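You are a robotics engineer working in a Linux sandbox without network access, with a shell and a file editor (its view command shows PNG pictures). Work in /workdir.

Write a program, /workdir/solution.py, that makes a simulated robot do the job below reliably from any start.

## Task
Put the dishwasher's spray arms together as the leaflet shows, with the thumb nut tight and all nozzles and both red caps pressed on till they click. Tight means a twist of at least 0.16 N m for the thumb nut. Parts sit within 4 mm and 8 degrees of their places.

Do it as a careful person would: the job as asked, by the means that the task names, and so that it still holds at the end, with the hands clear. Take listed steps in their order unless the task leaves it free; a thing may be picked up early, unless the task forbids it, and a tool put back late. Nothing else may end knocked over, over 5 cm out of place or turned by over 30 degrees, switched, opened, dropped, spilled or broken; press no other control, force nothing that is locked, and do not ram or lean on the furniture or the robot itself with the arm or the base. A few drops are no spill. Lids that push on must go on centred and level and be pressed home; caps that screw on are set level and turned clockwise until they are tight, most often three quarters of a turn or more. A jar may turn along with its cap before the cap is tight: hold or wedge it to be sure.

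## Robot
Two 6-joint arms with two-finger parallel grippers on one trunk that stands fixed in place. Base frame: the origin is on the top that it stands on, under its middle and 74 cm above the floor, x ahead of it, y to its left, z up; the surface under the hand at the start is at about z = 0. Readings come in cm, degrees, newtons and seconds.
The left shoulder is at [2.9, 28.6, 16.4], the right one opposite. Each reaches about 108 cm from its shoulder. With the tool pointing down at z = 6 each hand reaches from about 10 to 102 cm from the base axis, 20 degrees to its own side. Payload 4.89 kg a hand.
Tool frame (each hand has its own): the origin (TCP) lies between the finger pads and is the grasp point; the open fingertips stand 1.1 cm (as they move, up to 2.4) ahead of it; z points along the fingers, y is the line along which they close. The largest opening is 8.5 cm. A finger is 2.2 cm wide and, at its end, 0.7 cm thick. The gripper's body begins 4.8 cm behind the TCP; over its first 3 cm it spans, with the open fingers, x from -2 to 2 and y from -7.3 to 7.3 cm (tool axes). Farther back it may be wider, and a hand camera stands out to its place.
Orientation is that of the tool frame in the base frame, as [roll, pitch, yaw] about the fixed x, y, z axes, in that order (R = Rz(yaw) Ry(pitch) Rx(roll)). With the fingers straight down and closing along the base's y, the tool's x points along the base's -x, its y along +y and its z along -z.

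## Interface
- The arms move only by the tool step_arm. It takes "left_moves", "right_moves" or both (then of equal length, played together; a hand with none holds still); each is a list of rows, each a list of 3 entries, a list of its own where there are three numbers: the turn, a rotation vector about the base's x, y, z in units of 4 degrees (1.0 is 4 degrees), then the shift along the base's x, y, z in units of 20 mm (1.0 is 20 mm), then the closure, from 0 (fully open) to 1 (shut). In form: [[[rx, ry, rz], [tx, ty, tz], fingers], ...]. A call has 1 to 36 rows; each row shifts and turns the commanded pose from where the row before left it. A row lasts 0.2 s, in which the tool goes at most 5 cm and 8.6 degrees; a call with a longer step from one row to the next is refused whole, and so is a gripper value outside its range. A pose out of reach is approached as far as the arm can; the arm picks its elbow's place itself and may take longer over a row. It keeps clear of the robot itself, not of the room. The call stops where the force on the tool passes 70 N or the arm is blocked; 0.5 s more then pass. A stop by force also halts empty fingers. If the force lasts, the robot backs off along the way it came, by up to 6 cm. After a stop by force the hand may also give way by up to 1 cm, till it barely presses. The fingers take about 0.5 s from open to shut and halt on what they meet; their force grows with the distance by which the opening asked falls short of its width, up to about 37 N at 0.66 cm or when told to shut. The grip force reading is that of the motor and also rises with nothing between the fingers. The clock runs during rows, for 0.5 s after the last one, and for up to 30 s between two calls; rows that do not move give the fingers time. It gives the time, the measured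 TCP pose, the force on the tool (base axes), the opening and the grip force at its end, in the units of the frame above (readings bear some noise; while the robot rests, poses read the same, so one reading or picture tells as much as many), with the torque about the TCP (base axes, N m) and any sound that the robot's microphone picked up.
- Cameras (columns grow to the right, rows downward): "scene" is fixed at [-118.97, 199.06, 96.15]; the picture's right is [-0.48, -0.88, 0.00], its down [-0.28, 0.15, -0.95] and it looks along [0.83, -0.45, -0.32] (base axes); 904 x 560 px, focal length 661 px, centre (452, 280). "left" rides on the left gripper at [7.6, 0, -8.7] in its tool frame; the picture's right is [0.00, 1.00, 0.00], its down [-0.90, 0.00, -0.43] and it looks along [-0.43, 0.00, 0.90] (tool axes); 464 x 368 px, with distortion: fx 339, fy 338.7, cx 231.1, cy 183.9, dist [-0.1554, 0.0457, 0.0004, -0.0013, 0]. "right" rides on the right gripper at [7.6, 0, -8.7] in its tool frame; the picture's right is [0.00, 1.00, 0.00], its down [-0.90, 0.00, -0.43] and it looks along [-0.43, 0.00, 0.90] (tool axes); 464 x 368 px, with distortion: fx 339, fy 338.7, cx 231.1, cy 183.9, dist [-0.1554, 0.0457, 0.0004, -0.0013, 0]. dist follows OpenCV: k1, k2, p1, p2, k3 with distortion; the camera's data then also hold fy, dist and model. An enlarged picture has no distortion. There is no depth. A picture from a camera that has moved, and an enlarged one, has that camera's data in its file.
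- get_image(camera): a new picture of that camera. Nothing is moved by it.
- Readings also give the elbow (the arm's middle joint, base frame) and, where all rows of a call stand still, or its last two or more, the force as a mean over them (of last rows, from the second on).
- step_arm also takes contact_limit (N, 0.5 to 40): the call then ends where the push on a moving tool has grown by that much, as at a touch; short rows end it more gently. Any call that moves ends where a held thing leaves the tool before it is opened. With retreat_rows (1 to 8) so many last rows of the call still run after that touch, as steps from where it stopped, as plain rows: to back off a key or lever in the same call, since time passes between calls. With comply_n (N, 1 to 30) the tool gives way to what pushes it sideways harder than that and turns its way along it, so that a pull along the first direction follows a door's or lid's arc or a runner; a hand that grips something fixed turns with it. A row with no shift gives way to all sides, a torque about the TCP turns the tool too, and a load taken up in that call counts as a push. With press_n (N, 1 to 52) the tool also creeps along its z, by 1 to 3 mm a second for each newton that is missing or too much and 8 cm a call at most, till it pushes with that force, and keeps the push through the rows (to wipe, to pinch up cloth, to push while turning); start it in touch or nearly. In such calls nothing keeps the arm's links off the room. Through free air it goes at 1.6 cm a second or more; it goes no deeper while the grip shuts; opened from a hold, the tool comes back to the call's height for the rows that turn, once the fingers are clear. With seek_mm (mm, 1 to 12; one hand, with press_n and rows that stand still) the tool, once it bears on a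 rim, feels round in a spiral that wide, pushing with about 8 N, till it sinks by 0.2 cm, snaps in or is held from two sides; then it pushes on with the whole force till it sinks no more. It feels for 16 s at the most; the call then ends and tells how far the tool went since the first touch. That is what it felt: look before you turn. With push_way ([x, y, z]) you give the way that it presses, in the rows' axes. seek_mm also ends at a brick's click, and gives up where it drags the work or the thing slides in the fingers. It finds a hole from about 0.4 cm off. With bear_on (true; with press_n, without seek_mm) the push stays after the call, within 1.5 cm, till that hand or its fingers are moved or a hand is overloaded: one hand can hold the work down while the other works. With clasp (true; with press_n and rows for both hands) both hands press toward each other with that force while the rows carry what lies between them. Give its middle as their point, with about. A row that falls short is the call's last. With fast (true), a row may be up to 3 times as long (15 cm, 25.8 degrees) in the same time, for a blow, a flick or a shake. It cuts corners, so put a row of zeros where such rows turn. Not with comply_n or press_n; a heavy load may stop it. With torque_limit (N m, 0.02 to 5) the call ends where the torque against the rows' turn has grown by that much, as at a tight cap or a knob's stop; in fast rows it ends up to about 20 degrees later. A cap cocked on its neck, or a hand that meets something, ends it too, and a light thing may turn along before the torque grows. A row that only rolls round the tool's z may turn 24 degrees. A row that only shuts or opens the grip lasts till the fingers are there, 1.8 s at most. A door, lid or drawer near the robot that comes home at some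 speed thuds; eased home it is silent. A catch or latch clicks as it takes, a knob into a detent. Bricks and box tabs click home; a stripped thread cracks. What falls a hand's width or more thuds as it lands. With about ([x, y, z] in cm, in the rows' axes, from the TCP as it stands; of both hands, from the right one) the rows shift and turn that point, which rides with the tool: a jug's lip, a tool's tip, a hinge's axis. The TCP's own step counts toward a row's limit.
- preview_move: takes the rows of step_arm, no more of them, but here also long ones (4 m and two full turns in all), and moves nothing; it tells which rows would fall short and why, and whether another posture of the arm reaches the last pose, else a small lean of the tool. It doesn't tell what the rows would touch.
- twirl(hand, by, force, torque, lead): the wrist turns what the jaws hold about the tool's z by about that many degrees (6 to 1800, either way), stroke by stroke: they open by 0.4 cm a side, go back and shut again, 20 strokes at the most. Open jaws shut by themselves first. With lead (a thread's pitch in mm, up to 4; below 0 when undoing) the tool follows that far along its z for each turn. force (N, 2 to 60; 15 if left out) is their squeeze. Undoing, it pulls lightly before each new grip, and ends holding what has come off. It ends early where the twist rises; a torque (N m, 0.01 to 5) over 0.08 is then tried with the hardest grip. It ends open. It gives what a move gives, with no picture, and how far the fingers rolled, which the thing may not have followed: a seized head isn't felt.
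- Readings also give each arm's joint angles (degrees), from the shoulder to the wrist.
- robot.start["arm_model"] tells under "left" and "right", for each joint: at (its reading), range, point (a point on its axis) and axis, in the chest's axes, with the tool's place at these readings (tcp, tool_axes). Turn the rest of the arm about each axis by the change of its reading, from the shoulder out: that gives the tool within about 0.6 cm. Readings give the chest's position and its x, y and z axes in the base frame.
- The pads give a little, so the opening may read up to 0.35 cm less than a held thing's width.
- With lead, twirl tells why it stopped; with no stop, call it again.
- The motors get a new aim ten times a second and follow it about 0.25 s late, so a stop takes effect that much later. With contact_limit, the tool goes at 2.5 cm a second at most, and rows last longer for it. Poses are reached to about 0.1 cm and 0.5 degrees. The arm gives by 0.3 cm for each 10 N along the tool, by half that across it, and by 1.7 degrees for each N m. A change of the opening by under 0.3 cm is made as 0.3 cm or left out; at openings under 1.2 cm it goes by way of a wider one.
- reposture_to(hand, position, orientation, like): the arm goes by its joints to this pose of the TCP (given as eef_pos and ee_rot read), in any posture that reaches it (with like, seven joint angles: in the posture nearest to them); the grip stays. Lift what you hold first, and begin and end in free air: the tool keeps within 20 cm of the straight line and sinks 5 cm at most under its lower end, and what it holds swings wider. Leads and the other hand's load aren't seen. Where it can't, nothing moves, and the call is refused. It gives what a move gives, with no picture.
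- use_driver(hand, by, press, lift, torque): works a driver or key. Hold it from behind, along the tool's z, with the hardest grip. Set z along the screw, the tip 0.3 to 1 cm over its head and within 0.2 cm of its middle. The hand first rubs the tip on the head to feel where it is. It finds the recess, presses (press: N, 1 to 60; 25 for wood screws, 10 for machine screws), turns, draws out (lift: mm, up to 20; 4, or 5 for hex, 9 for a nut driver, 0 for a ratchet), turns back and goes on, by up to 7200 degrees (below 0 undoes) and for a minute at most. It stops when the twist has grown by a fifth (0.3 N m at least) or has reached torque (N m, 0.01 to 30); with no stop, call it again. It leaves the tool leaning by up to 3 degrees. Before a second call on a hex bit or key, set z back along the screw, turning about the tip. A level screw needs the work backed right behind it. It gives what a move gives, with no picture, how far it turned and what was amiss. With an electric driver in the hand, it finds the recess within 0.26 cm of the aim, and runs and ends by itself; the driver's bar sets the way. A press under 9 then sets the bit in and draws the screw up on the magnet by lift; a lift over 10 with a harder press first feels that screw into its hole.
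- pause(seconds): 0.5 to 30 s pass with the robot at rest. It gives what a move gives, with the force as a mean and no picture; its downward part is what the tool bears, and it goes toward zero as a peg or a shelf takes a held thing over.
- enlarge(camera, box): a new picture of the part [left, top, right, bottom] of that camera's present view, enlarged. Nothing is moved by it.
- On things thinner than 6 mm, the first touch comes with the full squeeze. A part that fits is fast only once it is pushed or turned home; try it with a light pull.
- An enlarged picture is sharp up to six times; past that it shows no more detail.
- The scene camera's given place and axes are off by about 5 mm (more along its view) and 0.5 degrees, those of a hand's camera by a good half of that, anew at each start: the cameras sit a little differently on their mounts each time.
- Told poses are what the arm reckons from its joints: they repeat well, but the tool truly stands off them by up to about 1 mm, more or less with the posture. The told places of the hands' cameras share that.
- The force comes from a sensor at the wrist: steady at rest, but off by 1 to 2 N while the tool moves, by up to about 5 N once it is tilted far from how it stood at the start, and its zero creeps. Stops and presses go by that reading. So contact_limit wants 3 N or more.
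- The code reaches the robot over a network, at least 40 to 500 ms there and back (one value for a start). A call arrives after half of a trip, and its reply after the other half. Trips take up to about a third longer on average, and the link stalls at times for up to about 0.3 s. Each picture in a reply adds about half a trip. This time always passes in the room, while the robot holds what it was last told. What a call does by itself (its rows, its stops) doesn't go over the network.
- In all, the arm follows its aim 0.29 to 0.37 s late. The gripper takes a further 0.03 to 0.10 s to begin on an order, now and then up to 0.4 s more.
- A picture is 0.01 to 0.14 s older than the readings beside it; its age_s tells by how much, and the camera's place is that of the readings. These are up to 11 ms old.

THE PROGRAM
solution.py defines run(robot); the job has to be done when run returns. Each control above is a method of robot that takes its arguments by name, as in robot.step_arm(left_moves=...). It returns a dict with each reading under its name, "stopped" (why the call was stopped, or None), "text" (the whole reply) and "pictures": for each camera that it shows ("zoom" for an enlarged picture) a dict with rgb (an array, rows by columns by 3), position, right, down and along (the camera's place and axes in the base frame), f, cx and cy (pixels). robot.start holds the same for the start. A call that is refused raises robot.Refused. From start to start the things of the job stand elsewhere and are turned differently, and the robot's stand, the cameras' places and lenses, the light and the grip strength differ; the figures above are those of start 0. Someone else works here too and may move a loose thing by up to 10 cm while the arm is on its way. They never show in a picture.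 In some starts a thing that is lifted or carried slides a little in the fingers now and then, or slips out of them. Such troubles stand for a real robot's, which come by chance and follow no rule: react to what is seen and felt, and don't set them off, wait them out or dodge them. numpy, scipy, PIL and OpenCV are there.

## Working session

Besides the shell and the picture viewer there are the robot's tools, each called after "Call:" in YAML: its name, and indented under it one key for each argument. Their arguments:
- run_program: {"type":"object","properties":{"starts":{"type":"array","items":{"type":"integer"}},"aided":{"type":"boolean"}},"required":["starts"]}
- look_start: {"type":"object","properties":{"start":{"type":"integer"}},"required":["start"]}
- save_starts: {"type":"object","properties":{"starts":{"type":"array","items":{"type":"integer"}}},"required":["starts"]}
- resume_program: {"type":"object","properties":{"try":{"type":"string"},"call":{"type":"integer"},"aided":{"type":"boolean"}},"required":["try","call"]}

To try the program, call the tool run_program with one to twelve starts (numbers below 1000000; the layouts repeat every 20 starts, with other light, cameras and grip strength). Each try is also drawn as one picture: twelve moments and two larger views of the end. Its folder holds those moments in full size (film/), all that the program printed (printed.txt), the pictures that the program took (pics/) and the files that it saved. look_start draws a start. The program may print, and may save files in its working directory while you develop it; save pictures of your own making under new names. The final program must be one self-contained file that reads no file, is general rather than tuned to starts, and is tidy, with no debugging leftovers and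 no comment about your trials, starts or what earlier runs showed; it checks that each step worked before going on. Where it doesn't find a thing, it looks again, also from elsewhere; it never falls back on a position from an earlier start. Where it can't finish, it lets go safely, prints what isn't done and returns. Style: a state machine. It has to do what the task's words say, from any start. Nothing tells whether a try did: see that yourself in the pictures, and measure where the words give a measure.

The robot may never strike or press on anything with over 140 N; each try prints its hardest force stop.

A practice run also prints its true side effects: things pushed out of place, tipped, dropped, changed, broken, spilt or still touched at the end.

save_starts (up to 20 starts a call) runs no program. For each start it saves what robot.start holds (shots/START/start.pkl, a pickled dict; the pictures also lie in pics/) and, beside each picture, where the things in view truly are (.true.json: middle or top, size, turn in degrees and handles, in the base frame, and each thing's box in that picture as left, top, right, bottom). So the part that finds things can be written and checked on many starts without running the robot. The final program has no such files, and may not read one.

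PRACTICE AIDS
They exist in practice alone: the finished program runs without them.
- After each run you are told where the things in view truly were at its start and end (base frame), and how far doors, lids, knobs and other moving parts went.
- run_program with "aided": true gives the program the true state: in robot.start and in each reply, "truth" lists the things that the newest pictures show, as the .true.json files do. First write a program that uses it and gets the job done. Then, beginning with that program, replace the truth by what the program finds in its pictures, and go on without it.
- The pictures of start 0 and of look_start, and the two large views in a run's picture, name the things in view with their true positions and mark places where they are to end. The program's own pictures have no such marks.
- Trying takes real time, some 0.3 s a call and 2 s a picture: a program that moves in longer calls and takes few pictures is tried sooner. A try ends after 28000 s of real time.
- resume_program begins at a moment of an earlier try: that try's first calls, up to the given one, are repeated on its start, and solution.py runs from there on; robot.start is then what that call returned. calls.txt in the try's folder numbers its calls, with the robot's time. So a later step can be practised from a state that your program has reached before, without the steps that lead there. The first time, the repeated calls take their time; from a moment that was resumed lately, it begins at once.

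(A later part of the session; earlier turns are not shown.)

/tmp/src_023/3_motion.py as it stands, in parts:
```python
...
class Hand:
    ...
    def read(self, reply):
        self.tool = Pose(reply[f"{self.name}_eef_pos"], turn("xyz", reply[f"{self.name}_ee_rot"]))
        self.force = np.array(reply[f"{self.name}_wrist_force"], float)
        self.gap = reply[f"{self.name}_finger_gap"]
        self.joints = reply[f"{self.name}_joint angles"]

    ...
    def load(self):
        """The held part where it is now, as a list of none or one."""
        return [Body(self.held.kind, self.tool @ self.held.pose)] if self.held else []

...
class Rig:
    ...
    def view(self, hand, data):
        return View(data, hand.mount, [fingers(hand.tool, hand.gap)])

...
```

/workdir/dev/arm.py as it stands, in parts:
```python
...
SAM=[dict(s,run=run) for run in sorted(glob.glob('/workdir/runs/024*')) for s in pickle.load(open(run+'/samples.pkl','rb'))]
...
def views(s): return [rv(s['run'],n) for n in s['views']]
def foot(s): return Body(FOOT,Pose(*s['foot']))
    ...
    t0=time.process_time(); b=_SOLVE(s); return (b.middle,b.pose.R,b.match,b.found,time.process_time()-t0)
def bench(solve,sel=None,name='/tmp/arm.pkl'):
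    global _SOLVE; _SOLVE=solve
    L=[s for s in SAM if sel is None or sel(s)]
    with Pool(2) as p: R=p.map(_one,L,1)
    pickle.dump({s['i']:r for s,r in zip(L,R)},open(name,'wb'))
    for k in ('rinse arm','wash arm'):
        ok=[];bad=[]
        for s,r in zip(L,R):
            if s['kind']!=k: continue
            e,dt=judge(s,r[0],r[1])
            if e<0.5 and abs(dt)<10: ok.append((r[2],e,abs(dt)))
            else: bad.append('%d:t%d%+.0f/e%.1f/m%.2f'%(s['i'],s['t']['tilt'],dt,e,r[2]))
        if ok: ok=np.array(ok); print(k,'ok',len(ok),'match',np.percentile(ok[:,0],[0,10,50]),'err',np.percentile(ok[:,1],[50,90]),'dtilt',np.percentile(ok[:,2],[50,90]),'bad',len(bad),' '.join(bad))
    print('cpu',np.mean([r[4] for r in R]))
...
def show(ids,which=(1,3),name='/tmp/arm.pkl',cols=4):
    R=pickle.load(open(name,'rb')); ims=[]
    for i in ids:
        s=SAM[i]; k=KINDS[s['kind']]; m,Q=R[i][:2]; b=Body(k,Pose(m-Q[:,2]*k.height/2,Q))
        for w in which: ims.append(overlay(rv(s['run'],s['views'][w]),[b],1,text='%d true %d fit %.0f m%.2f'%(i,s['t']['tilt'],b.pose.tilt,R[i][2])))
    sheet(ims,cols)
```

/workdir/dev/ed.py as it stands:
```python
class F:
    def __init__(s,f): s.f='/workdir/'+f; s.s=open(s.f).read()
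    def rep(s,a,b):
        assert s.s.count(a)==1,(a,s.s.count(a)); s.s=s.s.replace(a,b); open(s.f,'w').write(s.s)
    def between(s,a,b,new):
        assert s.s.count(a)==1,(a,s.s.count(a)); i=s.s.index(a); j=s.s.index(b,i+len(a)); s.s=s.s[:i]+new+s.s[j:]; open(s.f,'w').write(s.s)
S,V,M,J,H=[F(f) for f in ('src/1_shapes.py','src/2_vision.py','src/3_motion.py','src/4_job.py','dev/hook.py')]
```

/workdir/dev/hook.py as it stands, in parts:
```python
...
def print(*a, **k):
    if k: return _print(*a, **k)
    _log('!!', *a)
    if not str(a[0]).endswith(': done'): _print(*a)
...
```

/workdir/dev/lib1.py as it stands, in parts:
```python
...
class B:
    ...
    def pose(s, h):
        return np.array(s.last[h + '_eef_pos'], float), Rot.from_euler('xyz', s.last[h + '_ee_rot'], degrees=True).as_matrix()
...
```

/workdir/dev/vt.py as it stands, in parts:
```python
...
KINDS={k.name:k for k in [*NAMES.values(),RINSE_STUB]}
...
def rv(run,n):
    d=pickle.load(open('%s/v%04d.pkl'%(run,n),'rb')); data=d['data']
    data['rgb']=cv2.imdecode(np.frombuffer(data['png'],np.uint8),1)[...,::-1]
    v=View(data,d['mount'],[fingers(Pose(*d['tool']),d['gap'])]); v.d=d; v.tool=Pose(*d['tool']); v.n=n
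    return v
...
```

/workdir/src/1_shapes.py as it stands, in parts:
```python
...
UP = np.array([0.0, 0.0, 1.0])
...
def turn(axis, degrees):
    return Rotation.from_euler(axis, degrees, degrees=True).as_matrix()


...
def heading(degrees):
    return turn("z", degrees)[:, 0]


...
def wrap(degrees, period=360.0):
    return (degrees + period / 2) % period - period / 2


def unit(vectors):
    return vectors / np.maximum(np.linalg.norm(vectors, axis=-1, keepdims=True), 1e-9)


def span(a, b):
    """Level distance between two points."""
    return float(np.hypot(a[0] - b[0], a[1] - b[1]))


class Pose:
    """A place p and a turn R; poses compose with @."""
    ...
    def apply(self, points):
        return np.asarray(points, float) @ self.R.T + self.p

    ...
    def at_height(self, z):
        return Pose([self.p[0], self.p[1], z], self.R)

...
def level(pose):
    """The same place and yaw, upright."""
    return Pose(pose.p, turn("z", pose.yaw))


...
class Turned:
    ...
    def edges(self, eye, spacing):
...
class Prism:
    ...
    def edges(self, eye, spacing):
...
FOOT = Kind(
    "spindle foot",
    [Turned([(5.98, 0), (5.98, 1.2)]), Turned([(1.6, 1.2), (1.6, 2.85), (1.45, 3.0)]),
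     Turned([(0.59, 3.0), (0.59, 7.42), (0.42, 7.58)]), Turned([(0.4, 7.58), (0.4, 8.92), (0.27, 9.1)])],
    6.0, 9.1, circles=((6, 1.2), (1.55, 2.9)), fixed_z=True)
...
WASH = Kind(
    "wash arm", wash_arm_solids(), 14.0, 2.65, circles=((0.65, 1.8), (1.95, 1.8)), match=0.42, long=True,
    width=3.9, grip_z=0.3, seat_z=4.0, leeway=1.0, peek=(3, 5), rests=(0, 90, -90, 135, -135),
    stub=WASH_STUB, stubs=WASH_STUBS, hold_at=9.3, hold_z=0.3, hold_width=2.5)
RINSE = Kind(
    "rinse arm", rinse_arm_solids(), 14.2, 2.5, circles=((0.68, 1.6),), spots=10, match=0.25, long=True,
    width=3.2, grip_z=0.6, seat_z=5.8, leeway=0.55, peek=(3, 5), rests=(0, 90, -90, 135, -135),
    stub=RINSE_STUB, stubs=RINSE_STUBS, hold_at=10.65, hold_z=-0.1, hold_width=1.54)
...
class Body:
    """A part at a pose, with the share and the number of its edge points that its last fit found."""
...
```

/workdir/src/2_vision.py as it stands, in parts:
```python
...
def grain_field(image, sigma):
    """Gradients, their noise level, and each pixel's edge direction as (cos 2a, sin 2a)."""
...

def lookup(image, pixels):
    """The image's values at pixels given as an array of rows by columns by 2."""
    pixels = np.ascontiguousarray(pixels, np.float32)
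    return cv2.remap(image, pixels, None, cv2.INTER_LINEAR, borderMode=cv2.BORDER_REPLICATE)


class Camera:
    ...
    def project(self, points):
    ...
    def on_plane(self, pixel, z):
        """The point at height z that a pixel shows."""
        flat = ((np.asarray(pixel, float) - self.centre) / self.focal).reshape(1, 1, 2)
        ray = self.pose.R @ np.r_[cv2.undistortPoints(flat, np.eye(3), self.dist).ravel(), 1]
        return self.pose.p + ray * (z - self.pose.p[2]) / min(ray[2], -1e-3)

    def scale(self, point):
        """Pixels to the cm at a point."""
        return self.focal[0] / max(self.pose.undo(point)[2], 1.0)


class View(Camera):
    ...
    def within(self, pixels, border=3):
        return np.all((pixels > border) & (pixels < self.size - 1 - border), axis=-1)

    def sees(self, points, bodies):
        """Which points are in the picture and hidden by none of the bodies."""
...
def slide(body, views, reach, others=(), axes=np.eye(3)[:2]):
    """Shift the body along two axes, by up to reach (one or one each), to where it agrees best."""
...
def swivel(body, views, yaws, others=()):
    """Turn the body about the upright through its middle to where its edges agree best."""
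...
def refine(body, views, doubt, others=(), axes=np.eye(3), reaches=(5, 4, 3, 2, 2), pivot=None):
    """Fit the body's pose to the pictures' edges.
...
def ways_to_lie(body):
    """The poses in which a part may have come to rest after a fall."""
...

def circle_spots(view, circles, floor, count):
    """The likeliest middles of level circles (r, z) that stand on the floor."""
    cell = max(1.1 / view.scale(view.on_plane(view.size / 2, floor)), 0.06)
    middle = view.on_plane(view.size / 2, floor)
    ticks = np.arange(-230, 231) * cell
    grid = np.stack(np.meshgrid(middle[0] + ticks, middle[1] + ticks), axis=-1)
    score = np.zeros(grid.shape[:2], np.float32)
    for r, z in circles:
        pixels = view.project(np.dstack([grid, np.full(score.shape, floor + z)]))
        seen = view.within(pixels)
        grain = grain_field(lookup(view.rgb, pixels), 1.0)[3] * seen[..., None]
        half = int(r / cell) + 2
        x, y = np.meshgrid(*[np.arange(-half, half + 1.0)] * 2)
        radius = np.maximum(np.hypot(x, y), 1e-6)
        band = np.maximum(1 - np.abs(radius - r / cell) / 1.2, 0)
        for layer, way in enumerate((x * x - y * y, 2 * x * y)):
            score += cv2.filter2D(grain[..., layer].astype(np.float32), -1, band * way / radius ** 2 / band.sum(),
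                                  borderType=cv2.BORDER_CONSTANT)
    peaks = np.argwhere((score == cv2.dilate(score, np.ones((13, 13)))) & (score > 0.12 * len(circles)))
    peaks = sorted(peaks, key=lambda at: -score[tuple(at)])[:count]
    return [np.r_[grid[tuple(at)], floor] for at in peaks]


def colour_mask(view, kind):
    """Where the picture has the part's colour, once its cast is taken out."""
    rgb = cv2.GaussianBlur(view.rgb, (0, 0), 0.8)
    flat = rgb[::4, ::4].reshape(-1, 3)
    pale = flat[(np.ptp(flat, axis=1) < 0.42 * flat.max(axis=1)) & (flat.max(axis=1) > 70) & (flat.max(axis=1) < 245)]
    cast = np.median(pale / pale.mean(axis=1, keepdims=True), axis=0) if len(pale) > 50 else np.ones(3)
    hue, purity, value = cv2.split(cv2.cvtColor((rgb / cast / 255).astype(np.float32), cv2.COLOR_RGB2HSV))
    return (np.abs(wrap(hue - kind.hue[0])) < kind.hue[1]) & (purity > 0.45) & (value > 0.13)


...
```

View /tmp/m.png

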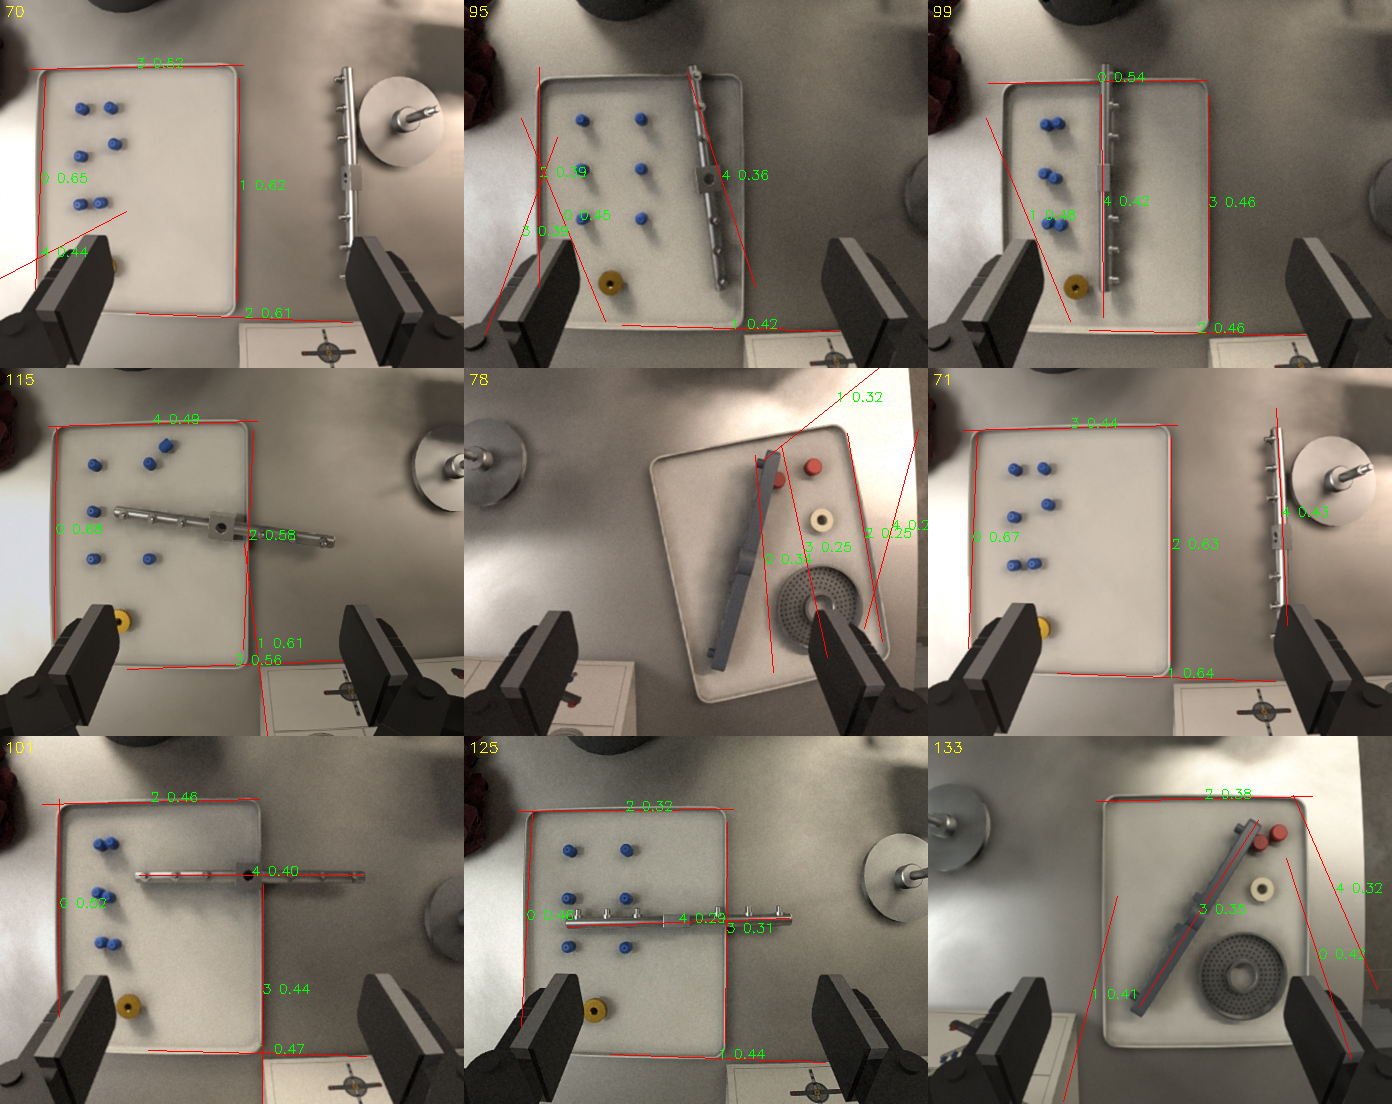

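```bash
cd /workdir && cat > /tmp/a5.py <<'E'
exec(open('/workdir/dev/arm.py').read())
def crisp_grain(image,hp):
    return grain_field(image-cv2.GaussianBlur(image,(0,0),hp) if hp else image,1.0)[3]
def bar_spots(view, kind, floor, count=4):
    cell=0.15
    middle = view.on_plane(view.size / 2, floor)
    ticks = np.arange(-200, 201) * cell
    grid = np.stack(np.meshgrid(middle[0] + ticks, middle[1] + ticks), axis=-1)
    pixels = view.project(np.dstack([grid, np.full(grid.shape[:2], floor + 1.2)]))
    grain=(crisp_grain(lookup(view.rgb,pixels),HP)*view.within(pixels)[...,None]).astype(np.float32)
    scores=[]; yaws=np.arange(0,180,2); n=len(ticks)
    def sh(m,dx,dy): return np.roll(m,(int(round(dy/cell)),int(round(dx/cell))),(0,1))
    def boxf(a,l,w): return cv2.blur(a,(int(l/cell)|1,int(w/cell)|1),borderType=cv2.BORDER_CONSTANT)
    for yaw in yaws:
        M=cv2.getRotationMatrix2D((n//2,n//2),yaw,1)
        along=-(grain[...,0]*np.cos(np.radians(2*yaw))+grain[...,1]*np.sin(np.radians(2*yaw)))
        a=cv2.warpAffine(along.astype(np.float32),M,(n,n))
        side=boxf(np.maximum(a,0)**PW,2.5,BW)
        pair=np.max([np.minimum(sh(side,0,w),sh(side,0,-w)) for w in W[kind]],axis=0)
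        end=boxf(pair,3,.3)
        cross=boxf(np.maximum(-a,0)**PW,0.6,2.2)
        hub=np.minimum(sh(cross,HX[kind],0),sh(cross,-HX[kind],0))
        s=boxf(pair,28,0)-K1*(sh(end,16,0)+sh(end,-16,0))/2+K2*hub
        scores.append(cv2.warpAffine(s,M,(n,n),flags=cv2.WARP_INVERSE_MAP|cv2.INTER_LINEAR))
    scores=np.array(scores); score=scores.max(0)
    peaks = np.argwhere((score == cv2.dilate(score, np.ones((25, 25)))) & (score > 0.05))
    peaks = sorted(peaks, key=lambda at: -score[tuple(at)])[:count]
    return [(grid[tuple(at)],yaws[scores[:,at[0],at[1]].argmax()],score[tuple(at)]) for at in peaks]
HX={RINSE:1.58,WASH:14}
def one(s):
    v=rv(s['run'],s['top']); k=KINDS[s['kind']]; c=np.array(s['t']['centre'][:2]); yaw=s['t']['yaw']+90*(k is RINSE)
    out=[]
    for p,y,sc in bar_spots(v,k,0.4,9):
        d=np.r_[p-c,0]@turn('z',y); out.append((d[0],d[1],0 if k is RINSE and 80<s['t']['tilt']<115 else wrap(y-yaw,180),sc))
    return out
if len(sys.argv)>1:
  for HP,PW,BW,wr,ww,K1,K2 in eval(sys.argv[1]):
    W={RINSE:wr,WASH:ww}
    with Pool(2) as p: R=p.map(one,SAM)
    for k in ('rinse arm','wash arm'):
        ranks=[];errs=[];bad=[]
        for s,r in zip(SAM,R):
            if s['kind']!=k: continue
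            n=next((n for n,x in enumerate(r) if abs(x[0])<3 and abs(x[1])<1.5 and abs(x[2])<8),9)
            ranks.append(n)
            if n<9: errs.append(np.abs(r[n]))
            if n>2: bad.append('%d:%d'%(s['i'],n))
        print(HP,PW,BW,W[KINDS[k]],K1,K2,k[:4],np.bincount(ranks,minlength=10),np.percentile(errs,90,axis=0)[:3],np.min(errs,axis=0)[3].round(2),' '.join(bad))
E
python /tmp/a5.py '[(3,1,.4,[.75],[.9,1.35,1.65],.3,0),(3,2,.4,[.75],[.9,1.35,1.65],.3,0),(3,2,.4,[.75],[1.05,1.35,1.65],.3,1),(0,2,.4,[.75],[1.05,1.35,1.65],.3,1),(3,2,.4,[.75],[1.05,1.35,1.65],.3,2),(2,2,.4,[.75],[1.05,1.35,1.65],.3,1)]'
```

```text
3 1 0.4 [0.75] 0.3 0 rins [ 3 30 13 16 12  9  6  0  1  4] [0.8  0.75 2.  ] 0.39 0:3 2:3 3:6 4:5 5:3 14:6 15:5 16:9 18:3 19:5 26:4 27:4 30:9 31:5 32:4 33:4 54:4 55:4 56:4 58:5 60:4 67:3 69:3 70:5 71:4 72:3 74:3 83:3 87:3 95:6 98:6 99:5 100:8 101:6 102:4 109:3 110:3 113:3 115:5 125:9 137:4 138:3 139:4 140:3 141:6 144:3 154:9 158:5
3 1 0.4 [0.9, 1.35, 1.65] 0.3 0 wash [10 19  8 12 10  3  1  2  1  5] [0.69 0.61 2.  ] 0.37 8:3 10:4 11:3 21:9 23:9 24:7 37:4 49:4 51:7 62:3 75:5 76:8 77:3 79:9 80:3 89:3 90:6 91:4 92:3 93:4 94:4 105:9 106:9 108:5 117:4 118:3 122:5 131:3 133:4 134:4 146:3 147:3 161:3 163:4
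3 2 0.4 [0.75] 0.3 0 rins [ 3 31 14 11 14 10  5  2  1  3] [0.85 0.77 2.  ] 0.23 0:3 2:3 3:6 4:5 5:3 14:5 15:5 16:9 18:3 19:5 26:4 27:5 29:3 31:6 32:4 33:4 54:4 55:5 56:4 58:4 60:4 70:4 71:5 72:3 83:3 87:4 95:7 98:6 99:5 100:7 101:9 102:4 109:4 110:3 113:3 115:6 125:5 137:5 138:4 139:4 140:4 141:6 144:3 152:3 154:9 158:8
3 2 0.4 [0.9, 1.35, 1.65] 0.3 0 wash [ 6 13  6  9  7  5 10  2  3 10] [0.69 0.6  2.  ] 0.26 8:3 10:3 11:3 12:5 13:3 21:9 23:9 24:8 25:3 36:6 37:6 48:4 49:5 50:4 51:6 52:6 62:3 66:9 75:8 76:9 77:6 78:9 79:9 80:6 89:3 90:9 91:6 92:3 93:4 94:4 105:9 106:9 108:6 117:7 118:4 120:5 121:5 122:7 131:5 133:8 134:3 145:4 146:6 147:4 161:6 163:9
3 2 0.4 [0.75] 0.3 1 rins [12  3  2  9  4  8 10  4  6 36] [0.19 0.8  2.  ] 0.45 0:8 1:3 3:9 4:9 5:9 6:4 7:8 14:6 15:9 16:9 19:5 26:9 27:5 29:8 31:9 32:5 33:4 40:9 41:6 42:5 43:6 44:4 45:6 46:9 47:6 54:5 55:9 58:9 59:6 60:9 67:7 69:5 70:9 71:9 72:7 74:9 81:3 82:9 83:6 84:9 85:9 86:8 87:9 95:9 96:7 97:3 98:9 99:6 100:8 101:9 102:9 109:9 110:6 111:3 112:9 113:9 114:8 115:9 116:6 123:3 124:9 125:9 126:7 127:3 129:9 137:9 138:9 139:4 140:5 141:3 151:3 152:9 154:9 155:5 156:9 157:3 158:9
3 2 0.4 [1.05, 1.35, 1.65] 0.3 1 wash [ 5  2  0  5  5 10  7  4  3 30] [0.34 0.61 3.  ] 0.54 8:5 9:8 10:9 11:6 12:5 20:9 21:9 22:9 23:9 24:9 25:6 34:6 35:8 36:4 37:9 39:5 48:9 49:9 50:7 51:9 52:9 53:9 62:7 63:5 64:9 65:9 66:5 75:4 76:9 77:5 78:9 79:9 80:9 89:4 90:6 91:9 92:5 93:5 94:9 103:5 104:3 106:3 107:9 108:9 119:9 121:6 122:9 131:7 132:3 133:9 134:8 135:6 145:9 146:9 147:9 148:7 149:9 150:9 159:5 160:4 161:3 162:3 163:6 164:4
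0 2 0.4 [0.75] 0.3 1 rins [12  3  0  1  0  4  2  7  3 62] [1.54 1.29 2.  ] 0.6 0:9 1:9 5:9 6:9 7:9 15:7 16:9 19:9 26:9 27:9 28:9 29:9 31:9 32:9 33:9 40:9 41:9 42:8 43:7 44:7 45:9 47:9 54:9 55:9 57:9 58:9 59:9 60:9 67:9 68:6 69:9 70:9 71:9 72:5 74:9 81:9 82:9 83:9 84:9 85:5 86:9 87:9 95:9 96:9 97:9 98:7 99:3 100:9 101:9 102:9 109:9 110:9 111:9 112:9 113:9 114:9 115:9 116:9 123:9 124:9 125:6 126:5 127:8 129:9 130:9 138:5 139:9 140:8 141:9 142:7 143:9 151:7 152:9 153:9 154:9 155:9 156:7 157:9 158:9
0 2 0.4 [1.05, 1.35, 1.65] 0.3 1 wash [19  3 10  2  1  3  0  3  1 29] [0.45 0.37 2.  ] 0.68 9:9 10:9 20:9 21:9 22:9 23:9 24:9 36:9 37:7 39:9 50:9 51:9 52:9 62:9 63:3 65:9 66:7 77:5 78:3 79:9 80:9 90:9 94:5 104:9 106:9 107:9 108:9 121:9 122:9 133:5 134:9 136:7 147:8 148:9 149:9 150:4 159:9 162:9 164:9
3 2 0.4 [0.75] 0.3 2 rins [ 0  0  0  0  0  1  0  0  0 93] [0.1  0.85 0.  ] 0.99 0:9 1:9 2:9 3:9 4:9 5:9 6:9 7:9 14:9 15:9 16:9 17:9 18:9 19:9 26:9 27:9 28:9 29:9 30:9 31:9 32:9 33:9 40:9 41:9 42:9 43:9 44:9 45:9 46:9 47:9 54:9 55:9 56:9 57:9 58:9 59:9 60:9 61:9 67:9 68:9 69:9 70:9 71:9 72:9 73:9 74:9 81:9 82:9 83:9 84:9 85:9 86:9 87:9 88:9 95:9 96:9 97:9 98:9 99:9 100:9 101:9 102:9 109:9 110:9 111:9 112:9 113:9 114:9 115:9 116:9 123:9 124:9 125:9 126:9 127:9 128:9 129:9 130:9 137:9 138:9 139:9 140:9 141:9 142:9 143:9 144:9 151:5 152:9 153:9 154:9 155:9 156:9 157:9 158:9
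3 2 0.4 [1.05, 1.35, 1.65] 0.3 2 wash [ 0  0  0  0  0  1  2  3  6 59] [0.4  0.95 4.  ] 1.06 8:9 9:9 10:9 11:9 12:9 13:9 20:9 21:9 22:9 23:9 24:9 25:9 34:9 35:9 36:9 37:9 38:7 39:8 48:9 49:9 50:9 51:9 52:9 53:9 62:9 63:9 64:9 65:9 66:9 75:9 76:9 77:8 78:9 79:9 80:9 89:8 90:8 91:9 92:9 93:9 94:9 103:9 104:9 105:9 106:9 107:9 108:9 117:9 118:9 119:9 120:7 121:9 122:9 131:9 132:8 133:9 134:9 135:9 136:7 145:9 146:9 147:9 148:9 149:9 150:9 159:9 160:6 161:8 162:5 163:9 164:6
2 2 0.4 [0.75] 0.3 1 rins [ 8  5  5  5  8 14  5  5  4 35] [0.19 0.7  2.  ] 0.41 0:7 1:3 2:3 3:9 4:9 5:6 6:5 7:5 14:9 15:9 16:9 26:9 27:7 28:5 29:9 31:9 32:9 33:4 40:5 41:5 42:4 43:5 44:5 45:5 46:9 47:5 54:5 55:7 58:9 59:9 60:9 67:4 69:6 70:9 71:9 72:4 74:9 81:6 82:8 83:5 84:9 85:8 86:5 87:9 88:9 95:9 96:6 98:9 100:5 101:9 102:9 109:9 110:7 112:8 113:9 114:7 115:8 116:3 123:6 124:9 125:9 126:4 127:4 128:9 129:9 137:9 138:9 139:4 140:5 151:3 152:9 154:9 155:4 156:9 157:3 158:9
2 2 0.4 [1.05, 1.35, 1.65] 0.3 1 wash [ 4  0  1  3 10  7  6  3  4 33] [0.35 0.42 2.  ] 0.55 8:6 9:9 10:7 11:6 12:6 20:9 21:9 22:9 23:9 24:9 25:4 34:8 35:6 36:5 37:9 39:4 48:9 49:9 50:6 51:9 52:9 53:8 62:8 63:4 64:9 65:9 66:9 75:4 76:9 77:5 78:9 79:9 80:9 89:5 90:8 91:9 92:5 93:5 94:9 103:4 104:3 106:3 107:9 108:9 117:9 118:5 119:9 121:7 122:9 131:4 132:3 133:9 134:9 135:5 136:4 145:9 146:9 147:9 148:9 149:9 150:9 159:6 160:4 161:4 163:7 164:4
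```

```bash
cd /workdir && cat > /tmp/a6.py <<'E'
exec(open('/workdir/dev/arm.py').read())
RINSE.rests=(0,90,-90,146,-146); WASH.rests=(0,90,-90,136,-136)
def crisp_grain(image,spread,rel=1.1,sg=2):
    gx,gy,_,grain=grain_field(image,1.0)
    size=np.sqrt((gx*gx+gy*gy).sum(2))
    return cv2.GaussianBlur(grain*(size>rel*cv2.GaussianBlur(size,(0,0),sg))[...,None],(0,0),spread)
def clear(view):
    m=np.ones(view.rgb.shape[:2],np.float32)
    for b in view.hiding:
        for s in b.kind.solids:
            P=(b.pose@s.pose).apply([(*xy,z) for xy in s.outline for z in (s.z0,s.z1)])
            cv2.fillConvexPoly(m,cv2.convexHull(view.project(P).astype(np.int32)),0)
    return cv2.erode(m,np.ones((7,7)))
def arm_spots(view, kind, floor, count=4):
    cell=CELL
    middle = view.on_plane(view.size / 2, floor+1.4)
    h=int(30/cell); ticks = np.arange(-h, h+1) * cell; n=len(ticks)
    grid = np.stack(np.meshgrid(middle[0] + ticks, middle[1] + ticks), axis=-1)
    pixels = view.project(np.dstack([grid, np.full(grid.shape[:2], floor + 1.4)]))
    grain=(crisp_grain(lookup(view.rgb,pixels),SP,REL)*(view.within(pixels)*lookup(clear(view),pixels))[...,None]).astype(np.float32)
    grain=grain[...,0]+1j*grain[...,1]
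    T=[]; a0,a1=int(3.2/cell),int(17.6/cell)
    for roll in kind.rests:
        R=turn('x',roll); body=Body(replace(kind,lengthwise=LW),Pose(middle-R@UP*.85,R))
        bare=copy.copy(view); bare.hiding=[]; bare.size=np.array([9999,9999]); bare.centre=np.array([5000,5000.])
        pts,tan=bare.edges(body,spacing_px=1.5); P=body.pose.apply(pts); 
        at=np.array([view.on_plane(px,middle[2]) for px in view.project(P)])-middle
        t=tan@R.T; w=-(t[:,0]+1j*t[:,1])**2
        k=np.zeros((2*a0+1,2*a1+1),complex); ij=np.round(at[:,1::-1]/cell).astype(int)+[a0,a1]
        np.add.at(k,tuple(ij.T),w)
        k/=np.maximum(np.abs(k),1); k/=np.abs(k).sum()
        if KE: k[a0-8:a0+9]+=KE/(17*k.shape[1])
        T.append(k)
    scores=[]; yaws=np.arange(0,180,YS)
    for yaw in yaws:
        M=cv2.getRotationMatrix2D((n//2,n//2),yaw,1)
        g=grain*np.exp(-2j*np.radians(yaw))
        a,b=[cv2.warpAffine(x.astype(np.float32),M,(n,n)) for x in (g.real,g.imag)]
        s=np.max([cv2.filter2D(a,-1,k.real.astype(np.float32),borderType=0)+cv2.filter2D(b,-1,k.imag.astype(np.float32),borderType=0) for k in T],axis=0)
        scores.append(cv2.warpAffine(s,M,(n,n),flags=cv2.WARP_INVERSE_MAP|cv2.INTER_LINEAR))
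    scores=np.array(scores); score=scores.max(0)
    peaks = np.argwhere((score == cv2.dilate(score, np.ones((25, 25)))) & (score > 0.02))
    peaks = sorted(peaks, key=lambda at: -score[tuple(at)])[:count]
    return [(grid[tuple(at)],yaws[scores[:,at[0],at[1]].argmax()],score[tuple(at)]) for at in peaks]
def one(s):
    v=rv(s['run'],s['top']); k=KINDS[s['kind']]; c=np.array(s['t']['centre'][:2]); yaw=s['t']['yaw']+90*(k is RINSE)
    out=[]
    for p,y,sc in arm_spots(v,k,0.4,9):
        d=np.r_[p-c,0]@turn('z',y); out.append((d[0],d[1],0 if k is RINSE and 80<s['t']['tilt']<115 else wrap(y-yaw,180),sc))
    return out
L=[s for s in SAM if s['t']['tilt']>20 or s['i']%8==0]
for CELL,SP,REL,LW,KE,YS in eval(sys.argv[1]) if len(sys.argv)>1 else ():
    t0=time.time()
    with Pool(2) as p: R=p.map(one,L)
    for k in ('rinse arm','wash arm'):
        ranks=[];errs=[];bad=[]
        for s,r in zip(L,R):
            if s['kind']!=k: continue
            n=next((n for n,x in enumerate(r) if abs(x[0])<3 and abs(x[1])<1.5 and abs(x[2])<8),9)
            ranks.append(n)
            if n<9: errs.append(np.abs(r[n]))
            if n>2: bad.append('%d:%d'%(s['i'],n))
        print(CELL,SP,REL,LW,KE,YS,k[:4],np.bincount(ranks,minlength=10),np.percentile(errs,90,axis=0)[:3],np.min(errs,axis=0)[3].round(2),' '.join(bad[:10]),'%.0fs'%(time.time()-t0),flush=True)
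E
python /tmp/a6.py '[(.16,1,1.1,1,0,2),(.16,1,1.1,1,0.3,2)]'
```

```text
0.16 1 1.1 1 0 2 rins [ 4  4 15  9  8  2  2  1  1 10] [0.85 1.34 2.  ] 0.24 0:6 1:4 7:3 15:9 16:5 29:3 32:6 47:9 56:3 57:4 198s
0.16 1 1.1 1 0 2 wash [18  7  3  2  2  0  0  0  0  3] [0.19 0.64 1.  ] 0.3 24:4 53:9 78:3 80:9 90:3 105:9 121:4 198s
0.16 1 1.1 1 0.3 2 rins [ 3  7  9  8  8  5  1  2  2 11] [0.87 1.35 2.6 ] 0.2 0:5 1:5 7:3 15:7 16:7 29:4 32:6 47:9 56:4 57:3 202s
0.16 1 1.1 1 0.3 2 wash [22  5  5  0  1  0  0  0  0  2] [0.18 0.64 1.  ] 0.28 53:9 80:9 121:4 202s
```

```bash
cd /workdir && cat > /tmp/a7.py <<'E'
exec(open('/workdir/dev/arm.py').read())
RINSE.rests=(0,90,-90,146,-146); WASH.rests=(0,90,-90,136,-136)
def crisp_grain(image,spread):
    return cv2.GaussianBlur(grain_field(image-cv2.GaussianBlur(image,(0,0),3),1.0)[3],(0,0),spread)
def clear(view):
    m=np.ones(view.rgb.shape[:2],np.float32)
    for b in view.hiding:
        for s in b.kind.solids:
            P=(b.pose@s.pose).apply([(*xy,z) for xy in s.outline for z in (s.z0,s.z1)])
            cv2.fillConvexPoly(m,cv2.convexHull(view.project(P).astype(np.int32)),0)
    return cv2.erode(m,np.ones((7,7)))
def bar_spots(view, kind, floor, count=4):
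    cell=0.16
    middle = view.on_plane(view.size / 2, floor)
    ticks = np.arange(-190, 191) * cell
    grid = np.stack(np.meshgrid(middle[0] + ticks, middle[1] + ticks), axis=-1)
    pixels = view.project(np.dstack([grid, np.full(grid.shape[:2], floor + 1.2)]))
    grain=(crisp_grain(lookup(view.rgb,pixels),1.0)*(view.within(pixels)*(lookup(clear(view),pixels) if MASK else 1))[...,None]).astype(np.float32)
    scores=[]; yaws=np.arange(0,180,2.5); n=len(ticks)
    for yaw in yaws:
        M=cv2.getRotationMatrix2D((n//2,n//2),yaw,1)
        along=-(grain[...,0]*np.cos(np.radians(2*yaw))+grain[...,1]*np.sin(np.radians(2*yaw)))
        a=cv2.warpAffine(along.astype(np.float32),M,(n,n))
        def boxf(l,w): return cv2.blur(a,(int(l/cell)|1,int(w/cell)|1),borderType=cv2.BORDER_CONSTANT)
        def sh(m,dx,dy): return np.roll(m,(int(round(dy/cell)),int(round(dx/cell))),(0,1))
        side=boxf(11,0.8)
        four=np.min([sh(side,dx,dy) for dx in (-8,8) for dy in (-W[kind],W[kind])],axis=0)
        end=np.maximum(boxf(3,2),0); hub=boxf(4.4,3)
        s=four*(1-K1*(sh(end,15.5,0)+sh(end,-15.5,0))/2-K2*hub)
        scores.append(cv2.warpAffine(s,M,(n,n),flags=cv2.WARP_INVERSE_MAP|cv2.INTER_LINEAR))
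    scores=np.array(scores); score=scores.max(0)
    peaks = np.argwhere((score == cv2.dilate(score, np.ones((25, 25)))) & (score > 0.05))
    peaks = sorted(peaks, key=lambda at: -score[tuple(at)])[:count]
    return [(grid[tuple(at)],yaws[scores[:,at[0],at[1]].argmax()],score[tuple(at)]) for at in peaks]
def one(s):
    v=rv(s['run'],s['top']); k=KINDS[s['kind']]; c=np.array(s['t']['centre'][:2]); yaw=s['t']['yaw']+90*(k is RINSE)
    out=[]
    for p,y,sc in bar_spots(v,k,0.4,9):
        d=np.r_[p-c,0]@turn('z',y); out.append((d[0],d[1],0 if k is RINSE and 80<s['t']['tilt']<115 else wrap(y-yaw,180),sc))
    return out
for MASK,wr,ww,K1,K2 in eval(sys.argv[1]) if len(sys.argv)>1 else ():
    W={RINSE:wr,WASH:ww}
    with Pool(2) as p: R=p.map(one,SAM)
    for k in ('rinse arm','wash arm'):
        ranks=[];errs=[];bad=[]
        for s,r in zip(SAM,R):
            if s['kind']!=k: continue
            n=next((n for n,x in enumerate(r) if abs(x[0])<3 and abs(x[1])<1.5 and abs(x[2])<8),9)
            ranks.append(n)
            if n<9: errs.append(np.abs(r[n]))
            if n>2: bad.append('%d:%d'%(s['i'],n))
        print(MASK,W[KINDS[k]],K1,K2,k[:4],np.bincount(ranks,minlength=10),np.percentile(errs,90,axis=0)[:3],np.min(errs,axis=0)[3].round(2),' '.join(bad[:8]))
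E
python /tmp/a7.py '[(1,.6,1.1,1,1),(0,.6,1.1,1,1),(0,.8,1.25,1,1),(0,.6,1.1,1,1.6),(0,.8,1.25,0.5,1.6),(0,.8,1.0,1,2.2)]'
```

```text
1 0.6 1 1 rins [61 18  1  5  1  1  0  1  0  6] [0.38 0.94 2.5 ] 0.19 15:9 29:9 60:3 70:7 71:3 72:3 85:9 95:9
1 1.1 1 1 wash [63  4  2  1  0  0  0  0  0  1] [0.67 0.81 2.05] 0.22 37:9 51:3
0 0.6 1 1 rins [58 15  6  1  1  3  0  0  1  9] [0.36 0.78 2.5 ] 0.19 15:9 16:3 29:9 60:4 70:9 71:9 72:9 85:9
0 1.1 1 1 wash [58  5  4  0  1  1  1  0  0  1] [0.67 0.81 2.05] 0.22 37:9 51:6 133:4 134:5
0 0.8 1 1 rins [65 11  6  0  1  1  1  1  0  8] [0.38 0.83 2.5 ] 0.18 15:9 60:4 70:9 71:9 72:9 95:9 98:5 99:9
0 1.25 1 1 wash [59  3  3  1  1  0  0  1  0  3] [1.09 0.8  3.5 ] 0.2 24:9 37:9 50:3 51:7 133:9 134:4
0 0.6 1 1.6 rins [34 21 11  4  4  1  0  3  3 13] [0.29 0.76 2.5 ] 0.2 15:9 16:8 29:9 45:3 47:4 59:8 60:7 67:3
0 1.1 1 1.6 wash [54  5  1  2  1  2  1  0  0  5] [0.54 0.71 2.  ] 0.18 37:9 50:9 51:9 66:4 78:5 79:5 107:3 108:3
0 0.8 0.5 1.6 rins [40 20  7  4  1  0  2  1  1 18] [0.3  0.72 2.75] 0.17 15:9 16:3 29:9 47:7 59:9 60:9 67:3 70:9
0 1.25 0.5 1.6 wash [57  4  2  1  1  0  0  0  0  6] [0.71 0.81 3.3 ] 0.21 37:9 50:9 51:9 78:9 79:4 108:3 133:9 134:9
0 0.8 1 2.2 rins [23 20  7  6  5  0  3  3  0 27] [0.3  0.53 2.5 ] 0.2 1:4 14:6 15:9 16:9 17:9 18:7 28:3 29:9
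0 1.0 1 2.2 wash [30 11  5  6  1  4  1  1  0 12] [0.48 0.66 2.  ] 0.2 9:9 10:3 13:9 36:9 37:9 48:3 50:9 51:9
```

```bash
cd /workdir && python - <<'E'
exec(open('dev/ed.py').read())
V.rep('''def lookup(image, pixels):''','''def crisp_grain(image, spread):
    """The edge directions without those of soft shadows, spread out for a coarse search."""
    return cv2.GaussianBlur(grain_field(image - cv2.GaussianBlur(image, (0, 0), 3), 1.0)[3], (0, 0), spread)


def lookup(image, pixels):''')
V.between('def circle_spots(view, circles, floor, count):','def colour_mask(','''def floor_grid(view, floor, cell, count):
    """Level points round the middle of a picture, count of them to each side."""
    middle = view.on_plane(view.size / 2, floor)
    ticks = np.arange(-count, count + 1) * cell
    return np.stack([*np.meshgrid(middle[0] + ticks, middle[1] + ticks), np.full([len(ticks)] * 2, floor)], axis=-1)


def peaks(score, apart, least, count):
    """Where a score is highest, the best first."""
    found = np.argwhere((score == cv2.dilate(score, np.ones((apart, apart)))) & (score > least))
    return sorted(map(tuple, found), key=lambda at: -score[at])[:count]


def circle_spots(view, circles, floor, count):
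    """The likeliest middles of level circles (r, z) that stand on the floor."""
    cell = max(1.1 / view.scale(view.on_plane(view.size / 2, floor)), 0.06)
    grid = floor_grid(view, floor, cell, 230)
    score = np.zeros(grid.shape[:2], np.float32)
    for r, z in circles:
        pixels = view.project(grid + z * UP)
        grain = grain_field(lookup(view.rgb, pixels), 1.0)[3] * view.within(pixels)[..., None]
        half = int(r / cell) + 2
        x, y = np.meshgrid(*[np.arange(-half, half + 1.0)] * 2)
        radius = np.maximum(np.hypot(x, y), 1e-6)
        band = np.maximum(1 - np.abs(radius - r / cell) / 1.2, 0)
        for layer, way in enumerate((x * x - y * y, 2 * x * y)):
            score += cv2.filter2D(grain[..., layer].astype(np.float32), -1, band * way / radius ** 2 / band.sum(),
                                  borderType=cv2.BORDER_CONSTANT)
    return [grid[at] for at in peaks(score, 13, 0.12 * len(circles), count)]


def bars(view, kind, floor, count):
    """The likeliest places of an arm on any of its sides: two long edges that break at its hub and its ends."""
    cell, half, yaws = 0.16, 192, np.arange(0, 180, 2.5)
    grid = floor_grid(view, floor + 1.2, cell, half)
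    size, coarse = grid.shape[:2], grid[::8, ::8]
    seen = view.sees(coarse.reshape(-1, 3), []).reshape(coarse.shape[:2]).astype(np.float32)
    seen = cv2.resize(cv2.erode(seen, np.ones((3, 3))), size)
    grain = crisp_grain(lookup(view.rgb, view.project(grid)), 1.0) * seen[..., None]

    def mean(image, length, width, x=0.0, y=0.0):
        patch = cv2.blur(image, (int(length / cell) | 1, int(width / cell) | 1), borderType=cv2.BORDER_CONSTANT)
        return np.roll(patch, (round(y / cell), round(x / cell)), (0, 1))

    scores = []
    for yaw in yaws:
        turning = cv2.getRotationMatrix2D((half, half), yaw, 1)
        along = cv2.warpAffine((grain @ -heading(2 * yaw)[:2]).astype(np.float32), turning, size)
        sides = np.min([mean(along, 11, 0.8, x, y * kind.hold_width) for x in (-8, 8) for y in (-0.45, 0.45)], axis=0)
        ends = np.mean([np.maximum(mean(along, 3, 2, x), 0) for x in (-15.5, 15.5)], axis=0)
        scores.append(cv2.warpAffine(sides * (1 - ends - mean(along, 4.4, 3)), turning, size,
                                     flags=cv2.WARP_INVERSE_MAP | cv2.INTER_LINEAR))
    likeliest = yaws[np.argmax(scores, axis=0)]
    return [Body(kind, Pose(grid[at], turn("z", likeliest[at])).at_height(floor))
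            for at in peaks(np.max(scores, axis=0), 25, 0.12, count)]


''')
E
cat > /tmp/a8.py <<'E'
exec(open('/workdir/dev/arm.py').read())
def one(s):
    v=rv(s['run'],s['top']); k=KINDS[s['kind']]
    return [(b.pose.p,b.pose.R,0) for b in bars(v,k,0.4,6)]
t0=time.time()
with Pool(2) as p: R=p.map(one,SAM)
print(time.time()-t0)
pickle.dump(R,open('/tmp/armbars.pkl','wb')); G=pickle.load(open('/tmp/armguess.pkl','rb'))
def rank(s,r):
    for n,(p,Q,m) in enumerate(r):
        d=(p-s['t']['centre'])@Q
        if abs(d[0])<3 and abs(d[1])<1.8: return n
    return 9
for k in ('rinse arm','wash arm'):
    a=[(s['i'],rank(s,r),rank(s,g)) for s,r,g in zip(SAM,R,G) if s['kind']==k]
    print(k,np.bincount([x[1] for x in a]),np.bincount([x[2] for x in a]),[x for x in a if min(x[1:])>0])
E
python /tmp/a8.py
```

```text
25.072837352752686
rinse arm [60 14  6  1  2  2  0  0  0  9] [86  0  0  0  0  0  0  0  0  8] [(70, 9, 9), (71, 9, 9), (83, 1, 9), (100, 1, 9), (125, 4, 9), (158, 5, 9)]
wash arm [61  2  4  2  0  1  0  0  0  1] [58  0  0  0  0  0  0  0  0 13] [(50, 3, 9), (51, 9, 9), (108, 2, 9), (133, 3, 9)]
```

```bash
cd /workdir && cat >> dev/arm.py <<'E'
_G0=pickle.load(open('/tmp/armguess.pkl','rb')); _B0=pickle.load(open('/tmp/armbars.pkl','rb'))
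def start(s):
    kind=KINDS[s['kind']]
    for p,Q,m in _G0[s['i']][:1]+_B0[s['i']]:
        d=(p-s['t']['centre'])@Q
        if abs(d[0])<3.5 and abs(d[1])<2.5: return Body(kind,Pose(p,Q))
def false_start(s):
    kind=KINDS[s['kind']]
    return [Body(kind,Pose(p,Q)) for p,Q,m in _B0[s['i']] if span(p,s['t']['centre'])>5]
sel=lambda s: (s['t']['tilt']>8 or s['i']%4==0) and start(s) is not None
E
cat > /tmp/a9.py <<'E'
exec(open('/workdir/dev/arm.py').read())
RINSE.rests=(0,90,-90,146,-146,180); WASH.rests=(0,90,-90,136,-136,180)
SP=float(sys.argv[1]); LW=int(sys.argv[2])
def triangulate(body, views, others, reach):
    coarse=[v.coarse for v in views]
    body = slide(body, coarse[:1], (1.5 * reach, reach), others, level(body.pose).R.T[:2])
    body = swivel(body, coarse[:1], np.arange(-7, 8), others)
    ray = unit(body.middle - views[0].pose.p)
    body = slide(body, coarse[1:], (3 * reach, 0.1), others, np.array([ray, unit(np.cross(ray, heading(90)))]))
    return refine(body, views, (1, 1, 1, 8, 8, 8), others, reaches=(9, 7, 5, 4, 3, 2, 2))
def recognise(body, views, others):
    kind, fits = body.kind, []
    for v in views: v.coarse=copy.copy(v); v.coarse.grain=crisp_grain(v.rgb,SP)
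    telling = replace(kind, lengthwise=LW)
    for reach in (2.5, 0.3):
        fits += [triangulate(Body(telling, pose), views, others, reach) for pose in ways_to_lie(body)]
        best = max(fits, key=lambda fit: fit.match * fit.found * (0.4 < fit.middle[2] < FOOT.height + 1))
        body = Body(kind, Pose(best.middle - UP * kind.height / 2, level(best.pose).R))
    return replace(best, kind=kind)
def zoom(s): V=views(s); return recognise(start(s),[V[1],V[3]],[foot(s)])
bench(zoom,lambda s: sel(s) and s['kind']=='rinse arm','/tmp/arm.pkl')
E
time python /tmp/a9.py 1.5 5
```

```text
rinse arm ok 56 match [0.3  0.5  0.61] err [0.12 0.2 ] dtilt [0.42 1.42] bad 8 83:t90-88/e2.4/m0.18 84:t90+11/e3.0/m0.35 85:t112+34/e4.8/m0.36 86:t90+7/e5.9/m0.23 98:t90-1/e1.0/m0.39 115:t23+133/e0.9/m0.72 144:t22-10/e0.1/m0.41 157:t90-11/e2.7/m0.43
cpu 5.818632311203125
real	3m9.121s
user	5m45.732s
sys	0m27.244s
```

```bash
cd /workdir && python - <<'E'
exec(open('/workdir/dev/arm.py').read())
show([83,84,85,98,115,157])
E
```

```text
(no output)
```

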